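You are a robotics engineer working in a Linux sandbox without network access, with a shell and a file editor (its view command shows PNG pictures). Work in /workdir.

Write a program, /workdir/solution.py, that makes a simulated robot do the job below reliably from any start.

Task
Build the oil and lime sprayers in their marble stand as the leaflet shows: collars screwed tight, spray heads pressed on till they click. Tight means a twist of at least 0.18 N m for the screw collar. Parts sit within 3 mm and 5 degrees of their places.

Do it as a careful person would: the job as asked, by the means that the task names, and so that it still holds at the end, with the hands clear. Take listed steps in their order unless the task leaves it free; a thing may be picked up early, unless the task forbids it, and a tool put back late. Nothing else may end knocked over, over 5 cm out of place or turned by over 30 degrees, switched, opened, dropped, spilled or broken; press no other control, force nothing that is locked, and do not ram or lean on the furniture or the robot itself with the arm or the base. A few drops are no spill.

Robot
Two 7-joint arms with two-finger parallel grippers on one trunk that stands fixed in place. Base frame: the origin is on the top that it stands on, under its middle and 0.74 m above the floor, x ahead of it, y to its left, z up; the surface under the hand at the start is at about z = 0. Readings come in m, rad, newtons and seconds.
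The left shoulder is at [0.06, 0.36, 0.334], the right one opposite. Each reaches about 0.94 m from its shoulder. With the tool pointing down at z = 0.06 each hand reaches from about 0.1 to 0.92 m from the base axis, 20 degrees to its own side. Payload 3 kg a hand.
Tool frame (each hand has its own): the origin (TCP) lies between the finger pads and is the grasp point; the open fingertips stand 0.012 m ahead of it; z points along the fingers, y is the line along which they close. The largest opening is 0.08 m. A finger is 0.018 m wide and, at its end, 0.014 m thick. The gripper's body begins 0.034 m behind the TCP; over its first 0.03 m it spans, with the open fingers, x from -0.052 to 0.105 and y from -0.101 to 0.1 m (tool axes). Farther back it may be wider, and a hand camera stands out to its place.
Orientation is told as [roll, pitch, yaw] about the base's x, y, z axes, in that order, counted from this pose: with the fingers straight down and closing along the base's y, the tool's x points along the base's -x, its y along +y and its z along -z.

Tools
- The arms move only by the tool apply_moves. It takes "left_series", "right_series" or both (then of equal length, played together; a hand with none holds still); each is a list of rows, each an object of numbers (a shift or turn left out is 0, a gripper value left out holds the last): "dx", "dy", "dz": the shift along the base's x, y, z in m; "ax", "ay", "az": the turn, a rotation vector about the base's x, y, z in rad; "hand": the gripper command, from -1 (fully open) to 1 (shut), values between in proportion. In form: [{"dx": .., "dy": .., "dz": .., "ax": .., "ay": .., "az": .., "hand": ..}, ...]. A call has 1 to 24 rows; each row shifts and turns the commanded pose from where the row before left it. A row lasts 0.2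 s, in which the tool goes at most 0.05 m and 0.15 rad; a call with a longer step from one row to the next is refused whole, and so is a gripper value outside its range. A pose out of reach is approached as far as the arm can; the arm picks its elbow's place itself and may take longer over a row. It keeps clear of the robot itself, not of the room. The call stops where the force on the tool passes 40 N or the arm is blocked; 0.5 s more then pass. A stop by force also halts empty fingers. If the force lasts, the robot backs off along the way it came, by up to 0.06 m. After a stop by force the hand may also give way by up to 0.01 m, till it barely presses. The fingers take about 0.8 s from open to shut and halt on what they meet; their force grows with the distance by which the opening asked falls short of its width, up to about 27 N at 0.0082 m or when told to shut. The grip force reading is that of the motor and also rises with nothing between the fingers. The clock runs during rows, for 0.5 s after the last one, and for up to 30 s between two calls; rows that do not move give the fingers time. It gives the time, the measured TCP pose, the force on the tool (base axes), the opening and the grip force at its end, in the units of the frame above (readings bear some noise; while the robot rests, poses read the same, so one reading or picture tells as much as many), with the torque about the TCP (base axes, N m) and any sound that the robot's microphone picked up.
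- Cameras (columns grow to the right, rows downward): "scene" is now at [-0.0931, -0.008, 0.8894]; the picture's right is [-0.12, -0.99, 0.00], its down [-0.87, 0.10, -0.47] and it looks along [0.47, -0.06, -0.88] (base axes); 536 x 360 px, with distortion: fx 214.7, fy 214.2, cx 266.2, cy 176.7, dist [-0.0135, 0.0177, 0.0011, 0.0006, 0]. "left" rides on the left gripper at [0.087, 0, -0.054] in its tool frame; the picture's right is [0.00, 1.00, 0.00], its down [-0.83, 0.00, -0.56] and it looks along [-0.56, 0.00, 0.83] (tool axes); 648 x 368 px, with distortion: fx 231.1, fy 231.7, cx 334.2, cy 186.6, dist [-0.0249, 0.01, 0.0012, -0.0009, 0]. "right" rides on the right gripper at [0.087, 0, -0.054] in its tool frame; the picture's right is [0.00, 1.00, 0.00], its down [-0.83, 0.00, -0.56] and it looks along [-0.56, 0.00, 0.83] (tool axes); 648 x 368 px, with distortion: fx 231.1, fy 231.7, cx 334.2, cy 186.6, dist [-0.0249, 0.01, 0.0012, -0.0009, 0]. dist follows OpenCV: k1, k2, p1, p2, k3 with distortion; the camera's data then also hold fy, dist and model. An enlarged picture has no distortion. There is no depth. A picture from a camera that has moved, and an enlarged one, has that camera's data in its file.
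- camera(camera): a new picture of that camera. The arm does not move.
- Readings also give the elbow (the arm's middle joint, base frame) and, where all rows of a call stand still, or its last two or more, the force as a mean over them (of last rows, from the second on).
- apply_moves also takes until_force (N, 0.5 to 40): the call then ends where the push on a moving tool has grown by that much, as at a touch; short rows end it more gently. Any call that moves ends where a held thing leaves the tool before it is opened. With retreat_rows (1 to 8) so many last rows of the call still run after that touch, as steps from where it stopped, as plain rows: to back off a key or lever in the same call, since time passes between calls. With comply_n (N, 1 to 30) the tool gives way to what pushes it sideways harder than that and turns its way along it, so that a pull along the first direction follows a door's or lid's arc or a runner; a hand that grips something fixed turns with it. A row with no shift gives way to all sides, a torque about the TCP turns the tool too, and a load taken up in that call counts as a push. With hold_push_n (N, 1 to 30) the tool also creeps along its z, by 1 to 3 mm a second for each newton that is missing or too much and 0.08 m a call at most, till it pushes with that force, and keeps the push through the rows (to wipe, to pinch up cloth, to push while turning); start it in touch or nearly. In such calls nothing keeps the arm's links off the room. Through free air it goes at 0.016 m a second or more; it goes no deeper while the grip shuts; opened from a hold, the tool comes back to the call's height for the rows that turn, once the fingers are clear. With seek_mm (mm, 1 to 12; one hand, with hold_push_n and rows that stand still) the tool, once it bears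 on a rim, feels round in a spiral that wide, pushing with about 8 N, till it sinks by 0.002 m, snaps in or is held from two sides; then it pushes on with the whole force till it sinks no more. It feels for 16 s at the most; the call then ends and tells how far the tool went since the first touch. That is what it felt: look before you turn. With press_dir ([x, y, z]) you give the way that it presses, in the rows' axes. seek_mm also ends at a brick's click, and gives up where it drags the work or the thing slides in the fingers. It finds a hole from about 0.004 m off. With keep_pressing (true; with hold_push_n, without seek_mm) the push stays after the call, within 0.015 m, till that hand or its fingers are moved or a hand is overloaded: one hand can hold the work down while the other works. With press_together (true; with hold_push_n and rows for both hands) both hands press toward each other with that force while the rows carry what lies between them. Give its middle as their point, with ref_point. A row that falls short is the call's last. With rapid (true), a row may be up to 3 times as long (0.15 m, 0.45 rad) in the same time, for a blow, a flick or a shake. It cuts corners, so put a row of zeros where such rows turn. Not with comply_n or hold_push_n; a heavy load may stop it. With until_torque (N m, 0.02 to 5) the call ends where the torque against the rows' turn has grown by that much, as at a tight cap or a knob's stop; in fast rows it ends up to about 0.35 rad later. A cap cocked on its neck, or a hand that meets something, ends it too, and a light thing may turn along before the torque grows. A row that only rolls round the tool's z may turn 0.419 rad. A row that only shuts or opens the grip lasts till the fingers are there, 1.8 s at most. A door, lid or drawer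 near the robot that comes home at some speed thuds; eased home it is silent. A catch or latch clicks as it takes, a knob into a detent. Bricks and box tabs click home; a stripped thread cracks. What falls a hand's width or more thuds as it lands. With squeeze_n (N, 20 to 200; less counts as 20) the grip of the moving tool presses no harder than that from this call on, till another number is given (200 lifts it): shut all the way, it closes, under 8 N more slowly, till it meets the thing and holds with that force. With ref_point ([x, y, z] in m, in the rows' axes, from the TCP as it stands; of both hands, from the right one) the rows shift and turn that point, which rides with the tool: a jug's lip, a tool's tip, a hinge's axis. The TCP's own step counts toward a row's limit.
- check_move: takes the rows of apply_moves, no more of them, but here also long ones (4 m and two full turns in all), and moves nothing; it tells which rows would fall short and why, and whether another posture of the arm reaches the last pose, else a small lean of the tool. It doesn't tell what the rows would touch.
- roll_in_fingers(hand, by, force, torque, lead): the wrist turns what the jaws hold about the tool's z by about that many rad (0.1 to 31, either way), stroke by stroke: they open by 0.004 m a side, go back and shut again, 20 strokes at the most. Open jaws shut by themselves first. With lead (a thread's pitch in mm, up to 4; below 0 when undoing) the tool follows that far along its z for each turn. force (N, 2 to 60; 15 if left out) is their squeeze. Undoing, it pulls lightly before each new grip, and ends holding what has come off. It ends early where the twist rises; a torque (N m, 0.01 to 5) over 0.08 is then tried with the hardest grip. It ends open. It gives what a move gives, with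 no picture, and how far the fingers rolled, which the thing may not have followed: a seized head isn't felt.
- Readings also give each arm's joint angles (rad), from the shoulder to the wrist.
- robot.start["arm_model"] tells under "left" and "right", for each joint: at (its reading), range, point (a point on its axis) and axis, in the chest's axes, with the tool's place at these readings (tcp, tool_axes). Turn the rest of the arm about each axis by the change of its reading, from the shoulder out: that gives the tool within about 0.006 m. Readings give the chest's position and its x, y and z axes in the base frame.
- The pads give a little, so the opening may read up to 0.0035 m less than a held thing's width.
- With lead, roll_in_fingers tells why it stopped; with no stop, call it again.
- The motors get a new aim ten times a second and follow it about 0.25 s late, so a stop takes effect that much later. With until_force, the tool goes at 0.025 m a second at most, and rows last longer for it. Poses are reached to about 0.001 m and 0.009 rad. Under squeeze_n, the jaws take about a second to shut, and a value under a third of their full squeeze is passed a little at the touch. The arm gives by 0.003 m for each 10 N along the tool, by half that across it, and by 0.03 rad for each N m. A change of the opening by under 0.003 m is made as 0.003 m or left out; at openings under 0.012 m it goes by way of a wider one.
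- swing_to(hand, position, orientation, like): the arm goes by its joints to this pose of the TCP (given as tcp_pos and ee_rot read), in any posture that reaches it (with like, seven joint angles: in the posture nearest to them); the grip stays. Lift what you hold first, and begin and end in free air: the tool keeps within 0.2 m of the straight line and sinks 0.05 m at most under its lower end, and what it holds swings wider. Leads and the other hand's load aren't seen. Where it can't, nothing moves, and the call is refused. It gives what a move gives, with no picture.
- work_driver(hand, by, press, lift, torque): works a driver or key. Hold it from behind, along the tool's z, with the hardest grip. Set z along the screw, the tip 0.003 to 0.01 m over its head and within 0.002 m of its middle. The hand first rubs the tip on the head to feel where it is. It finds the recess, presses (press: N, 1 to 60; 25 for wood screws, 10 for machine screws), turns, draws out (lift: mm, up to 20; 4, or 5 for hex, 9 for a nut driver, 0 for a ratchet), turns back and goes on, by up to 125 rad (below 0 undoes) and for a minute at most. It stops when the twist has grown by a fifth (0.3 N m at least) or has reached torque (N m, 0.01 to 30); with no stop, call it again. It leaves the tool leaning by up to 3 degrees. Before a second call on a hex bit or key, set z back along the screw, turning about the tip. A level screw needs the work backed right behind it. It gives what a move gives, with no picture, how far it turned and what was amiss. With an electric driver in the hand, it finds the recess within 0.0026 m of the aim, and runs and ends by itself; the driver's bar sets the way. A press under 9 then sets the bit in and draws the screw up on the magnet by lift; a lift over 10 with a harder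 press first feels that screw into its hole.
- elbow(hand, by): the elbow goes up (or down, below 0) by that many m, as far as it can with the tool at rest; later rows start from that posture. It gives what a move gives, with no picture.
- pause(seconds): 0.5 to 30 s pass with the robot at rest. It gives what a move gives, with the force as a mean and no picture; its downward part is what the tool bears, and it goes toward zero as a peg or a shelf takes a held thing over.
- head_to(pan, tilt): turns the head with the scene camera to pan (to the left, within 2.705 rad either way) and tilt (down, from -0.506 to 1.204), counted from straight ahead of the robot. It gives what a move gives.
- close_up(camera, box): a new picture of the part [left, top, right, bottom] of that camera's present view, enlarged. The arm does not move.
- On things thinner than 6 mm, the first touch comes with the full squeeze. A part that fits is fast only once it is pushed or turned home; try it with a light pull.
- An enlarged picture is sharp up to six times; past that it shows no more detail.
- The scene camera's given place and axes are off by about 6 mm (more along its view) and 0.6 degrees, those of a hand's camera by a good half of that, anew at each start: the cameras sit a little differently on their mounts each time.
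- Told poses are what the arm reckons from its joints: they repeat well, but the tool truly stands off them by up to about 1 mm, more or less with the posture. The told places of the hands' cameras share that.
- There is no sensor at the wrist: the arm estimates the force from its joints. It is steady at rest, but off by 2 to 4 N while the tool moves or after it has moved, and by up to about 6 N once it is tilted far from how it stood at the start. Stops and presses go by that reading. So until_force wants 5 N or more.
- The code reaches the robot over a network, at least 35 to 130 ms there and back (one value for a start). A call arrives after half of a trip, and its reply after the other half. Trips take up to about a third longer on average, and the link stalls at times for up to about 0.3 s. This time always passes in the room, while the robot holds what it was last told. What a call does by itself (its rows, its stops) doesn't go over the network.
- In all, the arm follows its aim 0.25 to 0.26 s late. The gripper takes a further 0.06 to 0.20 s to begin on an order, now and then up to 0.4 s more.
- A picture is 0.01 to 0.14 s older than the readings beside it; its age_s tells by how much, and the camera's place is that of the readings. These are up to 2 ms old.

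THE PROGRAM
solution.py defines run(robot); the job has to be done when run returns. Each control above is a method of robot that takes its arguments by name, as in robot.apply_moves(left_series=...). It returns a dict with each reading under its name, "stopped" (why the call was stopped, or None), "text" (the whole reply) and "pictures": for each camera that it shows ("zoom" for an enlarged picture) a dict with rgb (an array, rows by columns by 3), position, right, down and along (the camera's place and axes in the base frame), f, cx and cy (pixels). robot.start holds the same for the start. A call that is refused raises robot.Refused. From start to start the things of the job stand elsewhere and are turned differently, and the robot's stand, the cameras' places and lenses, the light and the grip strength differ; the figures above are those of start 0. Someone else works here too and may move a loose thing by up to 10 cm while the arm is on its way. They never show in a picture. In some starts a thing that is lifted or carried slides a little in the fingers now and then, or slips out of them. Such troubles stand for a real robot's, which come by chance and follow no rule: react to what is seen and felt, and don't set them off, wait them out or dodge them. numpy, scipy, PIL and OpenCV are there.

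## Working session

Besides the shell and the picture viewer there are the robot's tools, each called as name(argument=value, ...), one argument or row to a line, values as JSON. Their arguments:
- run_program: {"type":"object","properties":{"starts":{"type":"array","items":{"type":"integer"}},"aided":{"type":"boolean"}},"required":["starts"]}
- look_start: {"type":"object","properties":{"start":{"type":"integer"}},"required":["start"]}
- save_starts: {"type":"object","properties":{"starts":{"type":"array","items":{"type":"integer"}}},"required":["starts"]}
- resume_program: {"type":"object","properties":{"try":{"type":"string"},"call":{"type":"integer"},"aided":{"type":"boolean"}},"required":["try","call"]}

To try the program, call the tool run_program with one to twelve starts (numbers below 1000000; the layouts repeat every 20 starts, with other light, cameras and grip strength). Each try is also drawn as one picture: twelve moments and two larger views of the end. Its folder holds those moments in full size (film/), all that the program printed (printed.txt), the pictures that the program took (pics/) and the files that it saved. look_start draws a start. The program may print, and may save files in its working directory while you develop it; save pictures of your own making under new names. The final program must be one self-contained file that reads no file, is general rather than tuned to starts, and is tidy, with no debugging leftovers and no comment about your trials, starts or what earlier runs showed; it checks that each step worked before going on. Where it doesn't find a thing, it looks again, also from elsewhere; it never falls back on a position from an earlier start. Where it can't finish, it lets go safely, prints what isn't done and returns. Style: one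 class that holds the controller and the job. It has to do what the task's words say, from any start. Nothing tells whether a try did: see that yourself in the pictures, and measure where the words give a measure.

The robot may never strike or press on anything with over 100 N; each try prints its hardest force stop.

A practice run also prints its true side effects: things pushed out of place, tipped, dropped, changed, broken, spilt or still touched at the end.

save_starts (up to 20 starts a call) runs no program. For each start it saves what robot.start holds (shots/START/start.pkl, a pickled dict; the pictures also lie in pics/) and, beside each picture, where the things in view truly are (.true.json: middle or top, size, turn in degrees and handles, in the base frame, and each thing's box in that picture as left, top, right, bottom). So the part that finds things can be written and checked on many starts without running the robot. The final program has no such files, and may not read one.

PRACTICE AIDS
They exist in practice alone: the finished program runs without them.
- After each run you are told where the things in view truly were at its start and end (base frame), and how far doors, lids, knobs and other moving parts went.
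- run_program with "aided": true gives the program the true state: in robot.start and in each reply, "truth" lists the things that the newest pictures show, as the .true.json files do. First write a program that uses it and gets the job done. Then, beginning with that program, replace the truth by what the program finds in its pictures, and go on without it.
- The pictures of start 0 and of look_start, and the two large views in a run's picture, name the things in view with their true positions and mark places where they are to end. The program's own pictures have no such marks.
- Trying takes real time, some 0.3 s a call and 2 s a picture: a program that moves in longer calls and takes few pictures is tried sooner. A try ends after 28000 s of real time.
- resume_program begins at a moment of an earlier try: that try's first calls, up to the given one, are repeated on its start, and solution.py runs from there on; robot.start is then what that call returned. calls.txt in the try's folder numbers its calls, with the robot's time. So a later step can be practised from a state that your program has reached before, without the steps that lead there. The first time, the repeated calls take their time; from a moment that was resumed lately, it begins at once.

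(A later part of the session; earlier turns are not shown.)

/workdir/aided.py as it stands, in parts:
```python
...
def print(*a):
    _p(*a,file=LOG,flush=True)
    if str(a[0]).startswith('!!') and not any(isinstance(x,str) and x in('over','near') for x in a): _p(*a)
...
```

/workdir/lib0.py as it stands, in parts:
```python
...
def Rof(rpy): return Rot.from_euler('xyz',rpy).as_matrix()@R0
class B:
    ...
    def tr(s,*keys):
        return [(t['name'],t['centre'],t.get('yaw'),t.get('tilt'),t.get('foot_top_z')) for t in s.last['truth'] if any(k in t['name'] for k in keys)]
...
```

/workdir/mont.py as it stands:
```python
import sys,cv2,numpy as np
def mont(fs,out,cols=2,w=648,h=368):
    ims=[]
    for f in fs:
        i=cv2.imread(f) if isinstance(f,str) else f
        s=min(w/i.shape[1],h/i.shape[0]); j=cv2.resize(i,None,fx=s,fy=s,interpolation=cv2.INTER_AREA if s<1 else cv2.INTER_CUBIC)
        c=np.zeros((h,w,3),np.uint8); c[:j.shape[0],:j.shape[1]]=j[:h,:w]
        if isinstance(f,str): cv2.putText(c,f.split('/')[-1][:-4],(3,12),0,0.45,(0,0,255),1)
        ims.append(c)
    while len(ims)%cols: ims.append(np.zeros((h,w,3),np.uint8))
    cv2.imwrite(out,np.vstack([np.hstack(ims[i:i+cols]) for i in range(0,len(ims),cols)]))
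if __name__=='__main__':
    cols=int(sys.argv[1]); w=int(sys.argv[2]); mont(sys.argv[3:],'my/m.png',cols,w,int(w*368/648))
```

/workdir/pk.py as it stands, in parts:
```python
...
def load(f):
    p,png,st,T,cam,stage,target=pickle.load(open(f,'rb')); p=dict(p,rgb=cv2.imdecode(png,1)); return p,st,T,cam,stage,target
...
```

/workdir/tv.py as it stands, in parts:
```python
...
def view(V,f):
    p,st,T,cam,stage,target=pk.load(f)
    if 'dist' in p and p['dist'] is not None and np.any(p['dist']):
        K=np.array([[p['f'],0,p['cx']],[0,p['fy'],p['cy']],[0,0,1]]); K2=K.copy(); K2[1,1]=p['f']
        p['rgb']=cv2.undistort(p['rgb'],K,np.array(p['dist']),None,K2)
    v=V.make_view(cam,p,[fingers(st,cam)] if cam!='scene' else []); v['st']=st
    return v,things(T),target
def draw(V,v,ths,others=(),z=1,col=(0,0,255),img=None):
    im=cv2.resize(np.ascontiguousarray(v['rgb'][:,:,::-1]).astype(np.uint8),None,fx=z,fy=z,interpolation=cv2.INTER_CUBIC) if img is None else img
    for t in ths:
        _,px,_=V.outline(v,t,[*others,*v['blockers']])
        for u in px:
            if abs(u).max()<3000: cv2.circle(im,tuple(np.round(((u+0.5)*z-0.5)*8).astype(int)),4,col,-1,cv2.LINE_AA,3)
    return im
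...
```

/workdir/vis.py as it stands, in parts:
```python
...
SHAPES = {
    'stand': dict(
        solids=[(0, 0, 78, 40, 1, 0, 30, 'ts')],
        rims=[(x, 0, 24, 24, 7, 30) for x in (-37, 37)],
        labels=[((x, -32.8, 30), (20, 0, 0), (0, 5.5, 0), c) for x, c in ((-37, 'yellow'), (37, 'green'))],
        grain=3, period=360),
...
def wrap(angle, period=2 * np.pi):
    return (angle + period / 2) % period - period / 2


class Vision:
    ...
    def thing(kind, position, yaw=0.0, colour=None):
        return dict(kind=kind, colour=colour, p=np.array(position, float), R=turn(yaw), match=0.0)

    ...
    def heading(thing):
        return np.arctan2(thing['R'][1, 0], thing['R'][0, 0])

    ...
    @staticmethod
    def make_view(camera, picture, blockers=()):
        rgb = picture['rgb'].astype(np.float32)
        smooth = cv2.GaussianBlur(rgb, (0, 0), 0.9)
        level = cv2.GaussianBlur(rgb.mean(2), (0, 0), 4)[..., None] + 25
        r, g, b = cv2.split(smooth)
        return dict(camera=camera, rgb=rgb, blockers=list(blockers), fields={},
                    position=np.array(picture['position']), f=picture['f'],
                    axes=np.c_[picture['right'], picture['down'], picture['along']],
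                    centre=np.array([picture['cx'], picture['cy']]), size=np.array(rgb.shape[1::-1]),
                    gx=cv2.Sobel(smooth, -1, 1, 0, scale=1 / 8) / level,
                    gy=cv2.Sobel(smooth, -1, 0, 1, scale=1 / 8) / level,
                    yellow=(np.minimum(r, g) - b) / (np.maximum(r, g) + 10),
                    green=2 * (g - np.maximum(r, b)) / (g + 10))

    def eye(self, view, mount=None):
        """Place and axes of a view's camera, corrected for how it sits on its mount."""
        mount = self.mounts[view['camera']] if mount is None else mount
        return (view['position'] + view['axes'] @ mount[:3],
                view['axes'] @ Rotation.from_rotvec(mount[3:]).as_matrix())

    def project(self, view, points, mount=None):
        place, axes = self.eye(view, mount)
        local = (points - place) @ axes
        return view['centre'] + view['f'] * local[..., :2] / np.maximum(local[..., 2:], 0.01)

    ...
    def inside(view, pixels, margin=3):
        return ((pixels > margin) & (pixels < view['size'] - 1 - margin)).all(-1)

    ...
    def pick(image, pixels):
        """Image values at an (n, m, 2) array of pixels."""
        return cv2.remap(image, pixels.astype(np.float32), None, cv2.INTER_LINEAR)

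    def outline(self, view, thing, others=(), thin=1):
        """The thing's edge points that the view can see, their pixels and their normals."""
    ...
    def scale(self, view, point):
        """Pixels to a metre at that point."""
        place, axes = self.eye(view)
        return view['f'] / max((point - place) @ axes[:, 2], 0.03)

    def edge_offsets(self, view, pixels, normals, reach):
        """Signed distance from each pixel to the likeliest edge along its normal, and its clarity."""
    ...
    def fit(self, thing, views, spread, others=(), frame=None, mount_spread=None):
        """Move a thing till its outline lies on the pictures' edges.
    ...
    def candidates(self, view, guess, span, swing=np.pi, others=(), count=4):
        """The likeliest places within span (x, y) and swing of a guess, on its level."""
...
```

run_program(
  starts=[26,30,32,39,24],
  aided=true,
)

```text
start 26: the program ran to its end; ended at 106 s after 71 calls; force stops 0; side effects: none; picture: runs/021_start26/film.png
truly, at the start (base frame, m): marble stand middle [0.345, 0.11, 0.015], turned -14.0 degrees; oil sprayer bottle middle [0.365, 0.32, 0.056], turned -90.0 degrees; spray pump middle [0.371, -0.116, 0.074], turned -89.0 degrees; lime juice bottle middle [0.365, 0.23, 0.056], turned -90.0 degrees; spray pump middle [0.373, -0.188, 0.074], turned -89.0 degrees; screw collar middle [0.281, -0.114, 0.012], turned -89.0 degrees; yellow spray head middle [0.277, 0.235, 0.013], turned -90.0 degrees; screw collar middle [0.283, -0.194, 0.012], turned -89.0 degrees; green spray head middle [0.277, 0.315, 0.013], turned -90.0 degrees; grey tray middle [0.325, 0.275, 0.007], turned -90.0 degrees; sprayer leaflet middle [0.563, 0.118, 0.133], turned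 -86.0 degrees; pump holder middle [0.372, -0.152, 0.056], turned -89.0 degrees; orange napkin middle [0.464, -0.375, 0.019], its own corners [[0.526, -0.34, 0.018], [0.559, -0.461, 0.021], [0.444, -0.495, 0.001], [0.387, -0.27, 0.001]], 38% lying open; black tray middle [0.327, -0.153, 0.007], turned -89.0 degrees
truly, at the end (base frame, m): marble stand middle [0.345, 0.11, 0.015], turned -14.0 degrees; oil sprayer bottle middle [0.365, 0.32, 0.056], turned -90.0 degrees; spray pump middle [0.371, -0.116, 0.074], turned -89.0 degrees; lime juice bottle middle [0.365, 0.23, 0.056], turned -90.0 degrees; spray pump middle [0.373, -0.188, 0.074], turned -89.0 degrees; screw collar middle [0.281, -0.114, 0.012], turned -89.0 degrees; yellow spray head middle [0.277, 0.235, 0.013], turned -90.0 degrees; screw collar middle [0.283, -0.194, 0.012], turned -89.0 degrees; green spray head middle [0.277, 0.315, 0.013], turned -90.0 degrees; grey tray middle [0.325, 0.275, 0.007], turned -90.0 degrees; sprayer leaflet middle [0.563, 0.118, 0.133], turned -86.0 degrees; pump holder middle [0.372, -0.152, 0.056], turned -89.0 degrees; black tray middle [0.327, -0.153, 0.007], turned -89.0 degrees

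start 30: the program ran to its end; ended at 112 s after 71 calls; force stops 0; side effects: none; picture: runs/021_start30/film.png
truly, at the start (base frame, m): marble stand middle [0.297, 0.01, 0.015], turned 136.0 degrees; oil sprayer bottle middle [0.364, 0.261, 0.056], turned -95.0 degrees; spray pump middle [0.371, -0.152, 0.074], turned -92.0 degrees; lime juice bottle middle [0.356, 0.171, 0.056], turned -95.0 degrees; spray pump middle [0.368, -0.224, 0.074], turned -92.0 degrees; screw collar middle [0.281, -0.144, 0.012], turned -92.0 degrees; yellow spray head middle [0.269, 0.183, 0.013], turned -95.0 degrees; screw collar middle [0.278, -0.224, 0.012], turned -92.0 degrees; green spray head middle [0.276, 0.263, 0.013], turned -95.0 degrees; sprayer leaflet middle [0.566, -0.017, 0.133], turned -89.0 degrees; orange napkin middle [0.464, -0.425, 0.019], its own corners [[0.526, -0.39, 0.018], [0.559, -0.511, 0.021], [0.444, -0.545, 0.001], [0.387, -0.32, 0.001]], 38% lying open; grey tray middle [0.32, 0.219, 0.007], turned -95.0 degrees; pump holder middle [0.369, -0.188, 0.056], turned -92.0 degrees; black tray middle [0.324, -0.186, 0.007], turned -92.0 degrees
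truly, at the end (base frame, m): marble stand middle [0.297, 0.01, 0.015], turned 136.0 degrees; oil sprayer bottle middle [0.364, 0.261, 0.056], turned -95.0 degrees; spray pump middle [0.371, -0.152, 0.074], turned -92.0 degrees; lime juice bottle middle [0.356, 0.171, 0.056], turned -95.0 degrees; spray pump middle [0.368, -0.224, 0.074], turned -92.0 degrees; screw collar middle [0.281, -0.144, 0.012], turned -92.0 degrees; yellow spray head middle [0.269, 0.183, 0.013], turned -95.0 degrees; screw collar middle [0.278, -0.224, 0.012], turned -92.0 degrees; green spray head middle [0.276, 0.263, 0.013], turned -95.0 degrees; grey tray middle [0.32, 0.219, 0.007], turned -95.0 degrees; sprayer leaflet middle [0.566, -0.017, 0.133], turned -89.0 degrees; pump holder middle [0.369, -0.188, 0.056], turned -92.0 degrees; black tray middle [0.324, -0.186, 0.007], turned -92.0 degrees

start 32: the program ran to its end; ended at 108 s after 71 calls; force stops 0; side effects: none; picture: runs/021_start32/film.png
truly, at the start (base frame, m): marble stand middle [0.314, -0.088, 0.015], turned 52.0 degrees; oil sprayer bottle middle [0.365, 0.17, 0.056], turned -90.0 degrees; spray pump middle [0.363, -0.265, 0.074], turned -92.0 degrees; lime juice bottle middle [0.365, 0.08, 0.056], turned -90.0 degrees; spray pump middle [0.36, -0.337, 0.074], turned -92.0 degrees; screw collar middle [0.273, -0.257, 0.012], turned -92.0 degrees; yellow spray head middle [0.277, 0.085, 0.013], turned -90.0 degrees; screw collar middle [0.27, -0.337, 0.012], turned -92.0 degrees; green spray head middle [0.277, 0.165, 0.013], turned -90.0 degrees; sprayer leaflet middle [0.559, -0.018, 0.133], turned -92.0 degrees; pump holder middle [0.362, -0.301, 0.056], turned -92.0 degrees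; black tray middle [0.317, -0.299, 0.007], turned -92.0 degrees; orange napkin middle [0.464, -0.525, 0.019], its own corners [[0.527, -0.49, 0.018], [0.559, -0.611, 0.021], [0.444, -0.645, 0.001], [0.387, -0.42, 0.001]], 38% lying open; grey tray middle [0.325, 0.125, 0.007], turned -90.0 degrees
truly, at the end (base frame, m): marble stand middle [0.314, -0.088, 0.015], turned 52.0 degrees; oil sprayer bottle middle [0.365, 0.17, 0.056], turned -90.0 degrees; spray pump middle [0.363, -0.265, 0.074], turned -92.0 degrees; lime juice bottle middle [0.365, 0.08, 0.056], turned -90.0 degrees; spray pump middle [0.36, -0.337, 0.074], turned -92.0 degrees; screw collar middle [0.273, -0.257, 0.012], turned -92.0 degrees; yellow spray head middle [0.277, 0.085, 0.013], turned -90.0 degrees; screw collar middle [0.27, -0.337, 0.012], turned -92.0 degrees; green spray head middle [0.277, 0.165, 0.013], turned -90.0 degrees; grey tray middle [0.325, 0.125, 0.007], turned -90.0 degrees; sprayer leaflet middle [0.559, -0.018, 0.133], turned -92.0 degrees; pump holder middle [0.362, -0.301, 0.056], turned -92.0 degrees; black tray middle [0.317, -0.299, 0.007], turned -92.0 degrees

start 39: the program ran to its end; ended at 105 s after 69 calls; force stops 0; side effects: none; picture: runs/021_start39/film.png
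truly, at the start (base frame, m): marble stand middle [0.249, -0.09, 0.015], turned 158.0 degrees; oil sprayer bottle middle [0.317, 0.167, 0.056], turned -90.0 degrees; spray pump middle [0.302, -0.252, 0.074], turned -84.0 degrees; lime juice bottle middle [0.317, 0.077, 0.056], turned -90.0 degrees; spray pump middle [0.31, -0.324, 0.074], turned -84.0 degrees; screw collar middle [0.212, -0.258, 0.012], turned -84.0 degrees; yellow spray head middle [0.229, 0.082, 0.013], turned -90.0 degrees; screw collar middle [0.221, -0.338, 0.012], turned -84.0 degrees; green spray head middle [0.229, 0.162, 0.013], turned -90.0 degrees; sprayer leaflet middle [0.525, -0.096, 0.133], turned -90.0 degrees; pump holder middle [0.306, -0.288, 0.056], turned -84.0 degrees; orange napkin middle [0.414, -0.525, 0.019], its own corners [[0.477, -0.49, 0.018], [0.509, -0.611, 0.021], [0.394, -0.645, 0.001], [0.337, -0.42, 0.001]], 38% lying open; black tray middle [0.261, -0.293, 0.007], turned -84.0 degrees; grey tray middle [0.277, 0.122, 0.007], turned -90.0 degrees
truly, at the end (base frame, m): marble stand middle [0.249, -0.09, 0.015], turned 158.0 degrees; oil sprayer bottle middle [0.317, 0.167, 0.056], turned -90.0 degrees; spray pump middle [0.302, -0.252, 0.074], turned -84.0 degrees; lime juice bottle middle [0.317, 0.077, 0.056], turned -90.0 degrees; screw collar middle [0.212, -0.258, 0.012], turned -84.0 degrees; yellow spray head middle [0.229, 0.082, 0.013], turned -90.0 degrees; screw collar middle [0.221, -0.338, 0.012], turned -84.0 degrees; green spray head middle [0.229, 0.162, 0.013], turned -90.0 degrees; grey tray middle [0.277, 0.122, 0.007], turned -90.0 degrees; sprayer leaflet middle [0.525, -0.096, 0.133], turned -90.0 degrees; pump holder middle [0.306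, -0.288, 0.056], turned -84.0 degrees; black tray middle [0.261, -0.293, 0.007], turned -84.0 degrees

start 24: the program ran to its end; ended at 110 s after 71 calls; force stops 0; side effects: none; picture: runs/021_start24/film.png
truly, at the start (base frame, m): marble stand middle [0.28, -0.024, 0.015], turned 99.0 degrees; oil sprayer bottle middle [0.315, 0.22, 0.056], turned -90.0 degrees; spray pump middle [0.303, -0.195, 0.074], turned -73.0 degrees; lime juice bottle middle [0.315, 0.13, 0.056], turned -90.0 degrees; spray pump middle [0.325, -0.264, 0.074], turned -73.0 degrees; screw collar middle [0.216, -0.218, 0.012], turned -73.0 degrees; yellow spray head middle [0.227, 0.135, 0.013], turned -90.0 degrees; screw collar middle [0.24, -0.294, 0.012], turned -73.0 degrees; green spray head middle [0.227, 0.215, 0.013], turned -90.0 degrees; sprayer leaflet middle [0.521, -0.009, 0.133], turned -89.0 degrees; pump holder middle [0.314, -0.229, 0.056], turned -73.0 degrees; black tray middle [0.271, -0.243, 0.007], turned -73.0 degrees; orange napkin middle [0.414, -0.475, 0.019], its own corners [[0.476, -0.44, 0.018], [0.509, -0.561, 0.021], [0.394, -0.595, 0.001], [0.337, -0.37, 0.001]], 38% lying open; grey tray middle [0.275, 0.175, 0.007], turned -90.0 degrees
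truly, at the end (base frame, m): marble stand middle [0.28, -0.024, 0.015], turned 99.0 degrees; oil sprayer bottle middle [0.315, 0.22, 0.056], turned -90.0 degrees; spray pump middle [0.303, -0.195, 0.074], turned -73.0 degrees; lime juice bottle middle [0.315, 0.13, 0.056], turned -90.0 degrees; spray pump middle [0.325, -0.264, 0.074], turned -73.0 degrees; screw collar middle [0.216, -0.218, 0.012], turned -73.0 degrees; yellow spray head middle [0.227, 0.135, 0.013], turned -90.0 degrees; screw collar middle [0.24, -0.294, 0.012], turned -73.0 degrees; green spray head middle [0.227, 0.215, 0.013], turned -90.0 degrees; grey tray middle [0.275, 0.175, 0.007], turned -90.0 degrees; sprayer leaflet middle [0.521, -0.009, 0.133], turned -89.0 degrees; pump holder middle [0.314, -0.229, 0.056], turned -73.0 degrees; black tray middle [0.271, -0.243, 0.007], turned -73.0 degrees
```

```bash
cd /workdir
cat > t2.py <<'E'
from tv import *
CAL=sorted(glob.glob('runs/02[01]_*'))
def calib(V,d,h,verbose=True):
    vs=[view(V,f) for f in sorted(glob.glob(f'{d}/*cal_{h}*'))]; T=vs[0][1]; vs=[v[0] for v in vs]
    others=[t for t in T.values() if t['kind'] not in('stand','tray')]; tr=T['marble stand']; V.mounts[h][:]=0
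    per=[]
    for v in vs:
        c=V.candidates(v,tr,(0.012,0.012),0.06,others,1)[0]; per.append(V.fit(c,[v],[.004,.004,.004,0.02,0.02,.05],others))
    # mount from the single fits
    S=V.shapes['stand']['points'][::20]
    def res(x):
        t=V.thing('stand',[x[6],x[7],0],x[8]); P=S@t['R'].T+t['p']
        return np.r_[np.concatenate([(V.project(v,P,x[:6])-V.project(v,S@u['R'].T+u['p'])).ravel() for v,u in zip(vs,per)])*0.2,x[:3]/0.004,x[3:6]/0.008]
    x=least_squares(res,np.r_[np.zeros(6),tr['p'][:2],V.heading(tr)],loss='soft_l1',x_scale=0.01).x
    V.mounts[h]=x[:6].copy(); t=V.thing('stand',[x[6],x[7],0],x[8])
    t=V.fit(t,vs,[.003,.003,0,0,0,.03],others,mount_spread=[.002]*3+[.006]*3)
    if verbose:
        each=[V.fit(t,[v],[.003,.003,0.003,0,0,.03],others) for v in vs]
        print(d[9:],h,'m0',x[:3]*1e3,'mount',V.mounts[h][:3]*1e3,np.degrees(V.mounts[h][3:]),'err',(t['p']-tr['p'])[:2]*1e3,'%.1f'%np.degrees(wrap(V.heading(t)-V.heading(tr))),'match %.2f'%t['match'],'each max',np.abs([(e['p']-t['p'])*1e3 for e in each]).max(0))
    return t,vs,others
if __name__=='__main__':
    V=Vision(); ims=[]; M={}
    for d in CAL:
        for h in('left','right'):
            t,vs,o=calib(V,d,h); ims.append(draw(V,vs[2 if h=='left' else 3],[t],o,z=1.3)); M[d,h]=V.mounts[h].copy()
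    pickle.dump(M,open('mounts.pkl','wb'))
    mont(ims[:4],'my/m.png',2,842,484)
E
python3 t2.py
```

```text
start22 left m0 [ 0.87 -1.26 -4.03] mount [ 1.08 -0.92 -4.88] [-0.14  0.36 -0.04] err [-0.12  0.47] -0.0 match 0.61 each max [0.56 0.09 0.69]
start22 right m0 [ 0.62 -3.23 -0.66] mount [ 0.88 -2.89 -1.65] [ 0.09 -0.21  0.02] err [0.21 0.89] 0.1 match 0.62 each max [0.08 0.18 0.26]
start24 left m0 [-0.5  -0.37 -5.33] mount [-0.36 -3.14 -6.99] [-0.06 -0.46  0.34] err [-0.12 -0.29] 0.0 match 0.66 each max [0.31 0.25 0.33]
start24 right m0 [1.36 3.75 6.6 ] mount [1.41 3.84 6.89] [-0.16 -0.24 -0.35] err [-0.34  0.63] 0.3 match 0.64 each max [0.15 0.32 0.74]
start26 left m0 [-2.34  1.49 -6.8 ] mount [-2.72  0.95 -7.2 ] [-0.24  0.16  0.32] err [ 0.08 -0.09] -0.2 match 0.67 each max [0.16 0.08 0.23]
start26 right m0 [ 0.91 -3.6  -7.32] mount [ 1.6  -3.24 -7.8 ] [-0.14  0.41 -0.47] err [-0.41  0.32] 0.0 match 0.65 each max [0.21 0.1  0.4 ]
start30 left m0 [-3.09  2.07 -0.78] mount [-3.37  2.19 -0.94] [ 0.08  0.31 -0.39] err [ 0.31 -0.1 ] 0.1 match 0.65 each max [0.14 0.26 0.6 ]
start30 right m0 [-1.37  1.1   1.01] mount [-0.55  0.49  0.72] [-0.55 -0.32  0.21] err [-0.37 -0.1 ] -0.1 match 0.61 each max [0.22 0.29 0.2 ]
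start32 left m0 [ 0.34  0.33 -4.29] mount [ 1.1  -0.12 -4.55] [-0.31 -0.46  0.84] err [ 0.66 -0.31] -0.8 match 0.65 each max [0.36 0.14 1.04]
start32 right m0 [-0.11  0.91  1.44] mount [-0.49  1.98  1.15] [-0.05  0.15 -0.04] err [0.54 0.02] 0.5 match 0.57 each max [0.28 0.15 0.39]
start39 left m0 [ 0.51 -2.66 -2.76] mount [ 0.71 -2.93 -2.86] [-0.24  0.13 -0.28] err [-0.49  0.35] 0.1 match 0.63 each max [0.41 0.23 0.33]
start39 right m0 [-2.21 -0.65  5.67] mount [-1.9  -0.69  6.14] [ 0.03 -0.05  0.25] err [-0.44  0.27] 0.1 match 0.62 each max [0.1  0.13 0.53]
```

View /workdir/my/m.png

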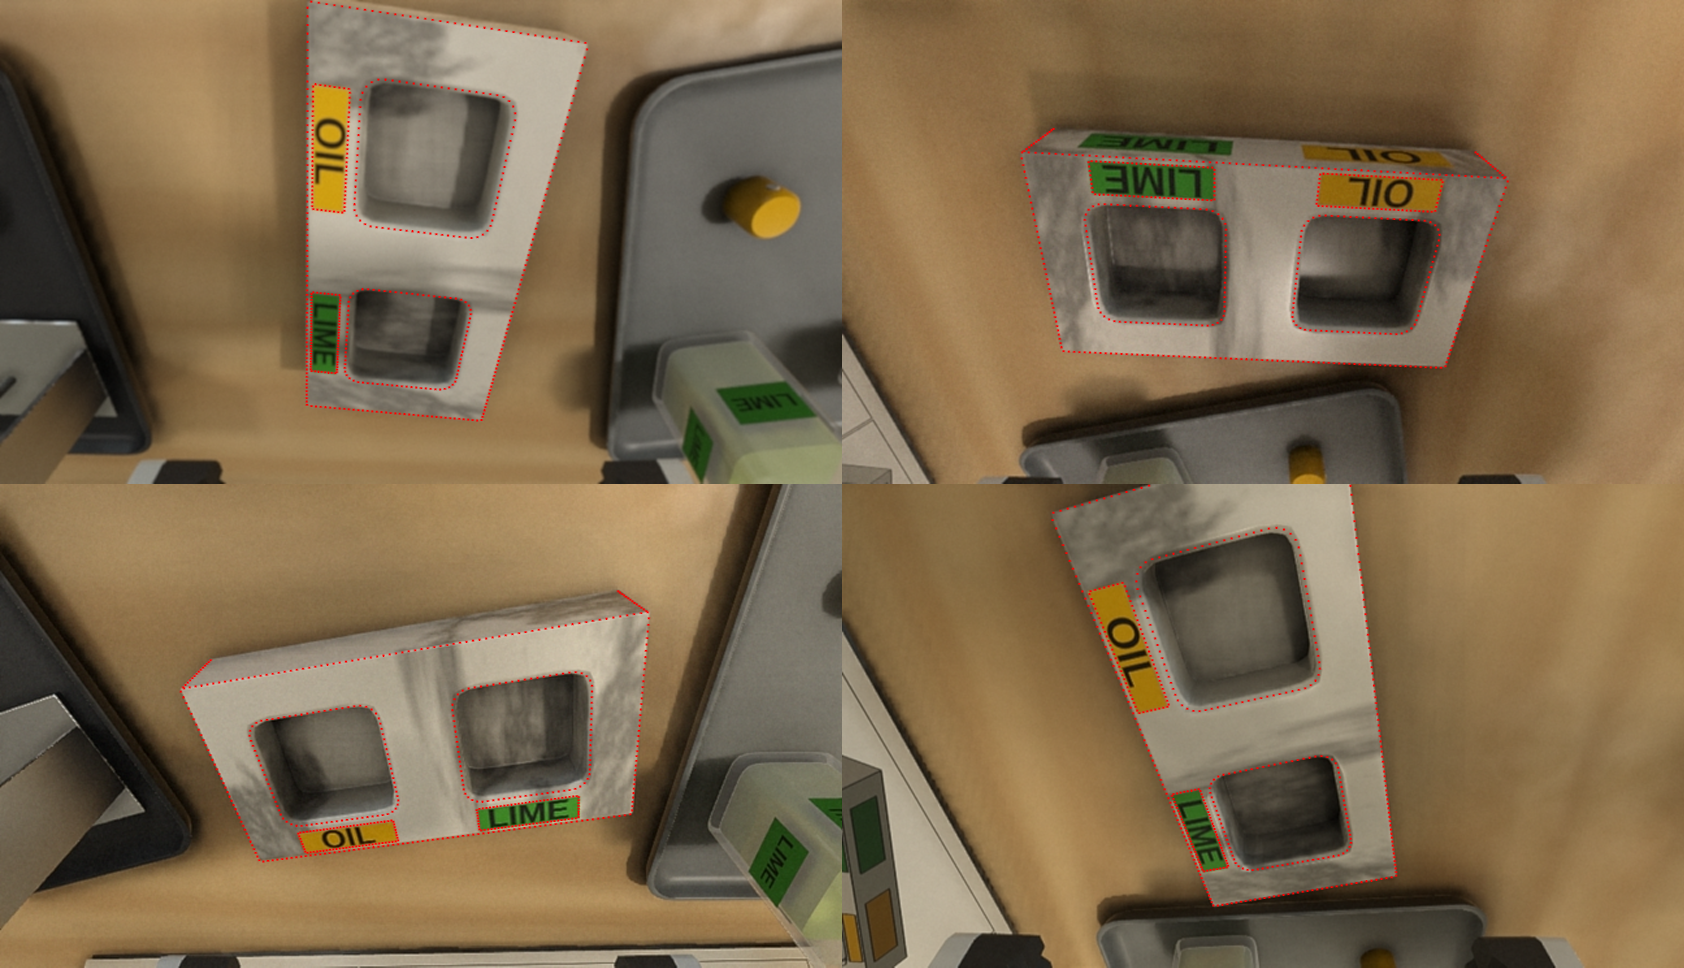

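```bash
cd /workdir && python3 - <<'E'
s=open('vis.py').read()
s=s.replace("""        solids=[(0, 0, 78, 40, 1, 0, 30, 'ts')],
        rims=[(x, 0, 24, 24, 7, 30) for x in (-37, 37)],
""","""        solids=[(0, 0, 78, 40, 0.3, 0, 30, 'tfs')],
""")
open('vis.py','w').write(s)
E
cat > t3.py <<'E'
from tv import *
from t2 import calib,CAL
import collections
def resid(V,t,vs,others,reach,acc,key):
    for v in vs:
        P,px,n=V.outline(v,t,[*others,*v['blockers']]); k=V.inside(v,px); P,px,n=P[k],px[k],n[k]
        if not len(P): continue
        off,cl=V.edge_offsets(v,px,n,max(1.5,reach*V.scale(v,t['p']))); own=(P-t['p'])@t['R']*1e3
        for i in range(len(P)):
            g,dirs=key(own[i])
            if g is None: continue
            J=[((V.project(v,P[i]+t['R']@np.array(d)*1e-3)-px[i])@n[i]) for d in dirs]
            acc[g].append((off[i],cl[i],*J))
def report(acc):
    for g in sorted(acc,key=str):
        a=np.array(acc[g]); w=a[:,1]
        x=least_squares(lambda x:np.r_[(a[:,2:]@x-a[:,0])*w,x*0.3],np.zeros(a.shape[1]-2),loss='cauchy',f_scale=0.7).x
        r=a[:,2:]@x-a[:,0]; print(g,len(a),'d',x,'clar %.2f inl %.2f'%(w.mean(),(w*(abs(r)<1)).mean()))
def standkey(p):
    x,y,z=p
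    if abs(abs(x)-78)<.01 and z in(0,30) or abs(abs(x)-78)<.01 and abs(z-30)<.01: return ('end',round(z)),[(np.sign(x),0,0),(0,0,1)]
    if abs(abs(y)-40)<.01 and (abs(z)<.01 or abs(z-30)<.01): return ('side',round(z)),[(0,np.sign(y),0),(0,0,1)]
    if abs(z-30)<.3 and abs(x)<60 and abs(y)<39.5:
        L=vis.SHAPES['stand']['labels'][0]; c,u,w=L[0],L[1][0],L[2][1]
        if abs(abs(abs(x)-37)-u)<.01: return ('lab x',round(abs(x))),[(np.sign(x),0,0)]
        return ('lab y',round(y)),[(0,1,0)]
    return None,None
if __name__=='__main__':
    V=Vision(); acc=collections.defaultdict(list); M={}; ortho=[]
    for d in CAL:
        for h in('left','right'):
            t,vs,o=calib(V,d,h); M[d,h]=V.mounts[h].copy(); resid(V,t,vs[1:],o,0.0012,acc,standkey)
            for v in vs:
                e=(V.eye(v)[0]-t['p'])@t['R']
                if e[1]<-0.075:
                    X,Z=np.meshgrid(np.arange(-80,80,.2),np.arange(32,-2,-.2)); P=np.dstack([X,0*X-40,Z])*1e-3@t['R'].T+t['p']; ortho.append(V.pick(v['rgb'],V.project(v,P)))
    pickle.dump(M,open('mounts.pkl','wb')); report(acc)
    o=np.median(ortho,0); y=(np.minimum(o[...,0],o[...,1])-o[...,2])/o.max(2); m=y>0.38; m[:,400:]=0; r,c=np.nonzero(m); print('front label x',-80+c.min()*.2,-80+c.max()*.2,'z',32-r.max()*.2,32-r.min()*.2,len(ortho))
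E
python3 t3.py | cut -c1-12,36-200
```

```text
start22 left mount [ 1.08 -0.79 -5.02] [-0.13  0.35 -0.01] err [-0.04  0.46] -0.0 match 0.73 each max [0.12 0.09 0.25]
start22 righ] mount [ 0.95 -2.84 -1.83] [ 0.08 -0.24 -0.01] err [0.34 0.85] 0.1 match 0.75 each max [0.09 0.17 0.24]
start24 left mount [-0.47 -2.8  -7.05] [-0.   -0.43  0.28] err [-0.06 -0.28] 0.1 match 0.78 each max [0.15 0.2  0.15]
start24 righount [1.44 4.15 6.77] [-0.1  -0.25 -0.33] err [-0.27  0.64] 0.3 match 0.80 each max [0.03 0.16 0.44]
start26 left mount [-2.64  1.15 -7.29] [-0.21  0.13  0.38] err [ 0.14 -0.09] -0.2 match 0.79 each max [0.14 0.1  0.46]
start26 righ] mount [ 1.77 -3.05 -7.99] [-0.12  0.36 -0.37] err [-0.38  0.32] -0.1 match 0.75 each max [0.13 0.11 0.21]
start30 left mount [-3.25  2.63 -0.94] [ 0.17  0.26 -0.42] err [ 0.37 -0.14] 0.1 match 0.77 each max [0.17 0.15 0.42]
start30 righ] mount [-0.34  0.94  0.62] [-0.46 -0.4   0.31] err [-0.34 -0.09] -0.2 match 0.74 each max [0.05 0.23 0.23]
start32 left mount [ 0.68  0.5  -4.81] [-0.17 -0.3   0.55] err [ 0.73 -0.3 ] -0.4 match 0.76 each max [0.07 0.34 0.18]
start32 righount [-0.47  2.41  1.09] [0.04 0.13 0.06] err [0.54 0.06] 0.4 match 0.71 each max [0.25 0.19 0.36]
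start39 left mount [ 0.87 -2.62 -2.95] [-0.18  0.13 -0.34] err [-0.55  0.48] 0.2 match 0.74 each max [0.47 0.27 0.34]
start39 righ] mount [-1.75 -0.48  6.  ] [ 0.05 -0.09  0.26] err [-0.39  0.35] 0.1 match 0.75 each max [0.17 0.15 0.53]
('end', 0) 4.96 inl 0.92
('end', 30) ar 0.86 inl 0.79
('lab x', 174 inl 0.78
('lab x', 578 inl 0.74
('lab y', -20.87 inl 0.83
('lab y', -3.91 inl 0.79
('side', 0) ar 0.93 inl 0.83
('side', 30)lar 0.91 inl 0.84
front label 9994 z 4.599999999999998 22.4 6
```

```bash
cd /workdir && python3 t3.py | tail -9; cat > t4.py <<'E'
from tv import *
from t2 import CAL
from t3 import resid,report
import collections
V=Vision(); M=pickle.load(open('mounts.pkl','rb')); ims=[]
def rotkey(kind):
    sp=vis.SHAPES[kind]; zs=[z for s in sp['solids'] for z in s[5:7]]+[r[5] for r in sp.get('rims',[])]
    def key(p):
        r=np.hypot(*p[:2]); rad=(p[0]/r,p[1]/r,0)
        if kind=='bottle' and p[2]<80:
            ax=int(abs(p[1])>abs(p[0])); L=sp['labels'][0]; hw=abs(L[1][1]); nrm=np.eye(3)[ax]*np.sign(p[ax]); lat=np.eye(3)[1-ax]*np.sign(p[1-ax])
            if abs(p[2])<.01: return ('foot',),[nrm,(0,0,1)]
            if abs(abs(p[1-ax])-hw)<.01: return ('lab side',),[lat,nrm]
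            if abs(p[1-ax])<hw: return ('lab',round(p[2])),[(0,0,1),nrm]
            return ('side',),[rad]
        if min(abs(p[2]-z) for z in zs)<.005: return ('rim',round(r,1),round(p[2],1)),[rad,(0,0,1)]
        return ('side',round(r,1)),[rad]
    return key
for kind in sys.argv[1:]:
    acc=collections.defaultdict(list)
    for d in CAL:
        for h in('left','right'): V.mounts[h]=M[d,h]
        vs=[view(V,f) for f in sorted(glob.glob(d+'/*dim_*'))]; vs=[v for v in vs if kind in v[2]]; T,n=vs[0][1:]; vs=[v[0] for v in vs]
        tr=T[n]; others=[t for k,t in T.items() if k!=n and t['kind']!='tray']; sy=.05 if kind=='bottle' else 0
        c=V.candidates(vs[0],tr,(.004,.004),0.05,others,1)[0]; t=V.fit(c,vs,[.002,.002,0,0,0,sy],others)
        each=[V.fit(t,[v],[.002,.002,0,0,0,sy],others) for v in vs]; free=V.fit(t,vs,[.002,.002,.002,0,0,sy],others)
        print(kind,d[9:],'err',(t['p']-tr['p'])[:2]*1e3,'m %.2f'%t['match'],'each(tool)',*[((e['p']-t['p'])@Rof(v['st'][v['camera']+'_ee_rot']))[:2]*1e3 for e,v in zip(each,vs)],'z %.2f'%((free['p']-t['p'])[2]*1e3))
        resid(V,t,vs,others,0.001,acc,rotkey(kind))
        if d in CAL[:2]: ims.append(draw(V,vs[len(ims)%2],[t],others,z=2)[:,300:-300])
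    report(acc)
mont(ims,'my/m.png',4,430,460)
E
python3 t4.py pump collar head bottle | sed 's/np.float64//g'
```

```text
('end', 0) 459 d [0.15 1.97] clar 0.96 inl 0.92
('end', 30) 3499 d [ 0.06 -0.16] clar 0.86 inl 0.79
('lab x', 17) 768 d [0.12] clar 0.84 inl 0.78
('lab x', 57) 768 d [0.09] clar 0.78 inl 0.74
('lab y', -27) 2688 d [-0.44] clar 0.87 inl 0.83
('lab y', -38) 2688 d [0.18] clar 0.91 inl 0.79
('side', 0) 2466 d [-0.04  0.01] clar 0.93 inl 0.83
('side', 30) 7037 d [-0.   -0.15] clar 0.91 inl 0.84
front label x -63.0 -12.599999999999994 z 4.599999999999998 22.4 6
pump start22 err [ 0.19 -0.02] m 0.42 each(tool) [-0.22 -0.01] [-0.11  0.11] [-0.12 -0.16] z 0.27
pump start24 err [ 0.53 -0.31] m 0.34 each(tool) [-0.62  0.03] [-0.67  0.3 ] [-0.7  -0.07] z 1.10
pump start26 err [ 0.87 -0.58] m 0.48 each(tool) [-0.07  0.01] [-0.29  0.01] [-0.15 -0.25] z 0.33
pump start30 err [ 0.63 -0.01] m 0.41 each(tool) [-0.26  0.02] [-0.14  0.16] [-0.52 -0.2 ] z 0.64
pump start32 err [-0.16 -0.15] m 0.47 each(tool) [-0.16  0.02] [-0.3  0.4] [-0.14 -0.07] z 0.46
pump start39 err [-0.21 -0.03] m 0.43 each(tool) [-0.02 -0.04] [-0.3   0.79] [0.02 0.06] z 0.05
('rim', (12.5), (94.0)) 942 d [-0.05  0.23] clar 0.76 inl 0.49
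('rim', (12.5), (96.0)) 1385 d [-0.12  0.06] clar 0.81 inl 0.63
('rim', (2.7), (122.0)) 360 d [-0.55  0.09] clar 0.52 inl 0.26
('rim', (6.0), (112.0)) 676 d [-0.23  0.4 ] clar 0.67 inl 0.33
('side', (2.0)) 486 d [0.26] clar 0.82 inl 0.64
('side', (2.7)) 336 d [0.04] clar 0.70 inl 0.46
('side', (2.8)) 96 d [0.06] clar 0.70 inl 0.40
('side', (6.0)) 684 d [0.32] clar 0.78 inl 0.33
('side', (6.7)) 7 d [-0.13] clar 0.19 inl 0.07
('side', (6.8)) 3 d [0.] clar 0.00 inl 0.00
collar start22 err [-0.01  0.31] m 0.52 each(tool) [ 0.06 -0.03] [ 0.18 -0.  ] [0.24 0.41] z -1.91
collar start24 err [0.14 0.16] m 0.58 each(tool) [-0.01  0.01] [0.03 0.14] [-0.07  0.22] z -1.38
collar start26 err [ 0.34 -0.38] m 0.61 each(tool) [ 0.02 -0.17] [0.02 0.01] [-0.05  0.15] z -1.03
collar start30 err [ 0.77 -0.55] m 0.58 each(tool) [-0.04  0.05] [-0.07  0.22] [-0.09 -0.16] z -0.53
collar start32 err [ 0.09 -0.49] m 0.56 each(tool) [0.01 0.07] [-0.08  0.2 ] [-0.13  0.02] z -1.28
collar start39 err [-0.69  0.11] m 0.57 each(tool) [ 0.09 -0.11] [0.07 0.02] [-0.13  0.41] z -1.75
('rim', (17.0), (16.0)) 1368 d [-0.39 -1.06] clar 0.99 inl 0.90
('rim', (7.3), (16.0)) 576 d [-0.26  0.19] clar 0.99 inl 0.90
head start22 err [0.33 1.19] m 0.54 each(tool) [ 0.31 -0.09] [0.21 0.2 ] [-0.53  0.4 ] z -1.11
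head start24 err [-0.68  0.66] m 0.63 each(tool) [ 0.02 -0.05] [-0.35  0.09] [0.72 0.06] z -1.10
head start26 err [-0.56 -0.06] m 0.58 each(tool) [1.19 0.01] [-0.28 -0.09] [ 0.06 -0.03] z -1.76
head start30 err [ 0.19 -0.19] m 0.58 each(tool) [-0.01 -0.11] [-0.17  0.31] [0.09 0.15] z -1.43
head start32 err [-0.07  0.17] m 0.60 each(tool) [-0.16  0.07] [-0.3  -0.12] [-0.1  -0.14] z -1.20
head start39 err [0.11 0.82] m 0.61 each(tool) [0.94 0.06] [ 0.16 -0.05] [-0.09 -0.05] z -1.74
('rim', (9.5), (0.0)) 412 d [0.05 0.55] clar 0.88 inl 0.59
('rim', (9.5), (18.0)) 756 d [-0.24 -1.  ] clar 0.77 inl 0.29
('side', (9.5)) 468 d [0.02] clar 0.91 inl 0.64
bottle start22 err [0.44 1.17] m 0.59 each(tool) [-0.17  0.41] [0.07 0.42] [-0.41  0.07] z 0.26
bottle start24 err [-0.5   0.48] m 0.52 each(tool) [-0.68  0.35] [-0.88  0.46] [-0.32 -0.3 ] z 1.26
bottle start26 err [-0.45  0.06] m 0.57 each(tool) [-0.34 -0.01] [-0.35  0.43] [-0.48 -0.21] z 0.76
bottle start30 err [ 0.56 -0.35] m 0.55 each(tool) [-0.46  0.11] [-0.75  0.28] [-0.4  -0.24] z 0.96
bottle start32 err [0.11 0.24] m 0.55 each(tool) [-0.42  0.24] [-0.73  0.22] [-0.31 -0.49] z 1.01
bottle start39 err [0.52 0.02] m 0.59 each(tool) [-0.81  0.16] [-0.05  0.15] [-0.09 -0.21] z 0.13
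('foot',) 723 d [-0.04  1.14] clar 0.87 inl 0.65
('lab side',) 1003 d [-0.05  0.14] clar 0.87 inl 0.71
('lab', 34) 701 d [2.16 0.35] clar 0.96 inl 0.78
('lab', 54) 701 d [1.86 0.43] clar 0.96 inl 0.77
('rim', (12.0), (104.0)) 774 d [0.26 0.17] clar 0.62 inl 0.38
('rim', (7.3), (104.0)) 468 d [0.13 0.07] clar 0.68 inl 0.42
('side',) 1620 d [-0.45] clar 0.85 inl 0.69
```

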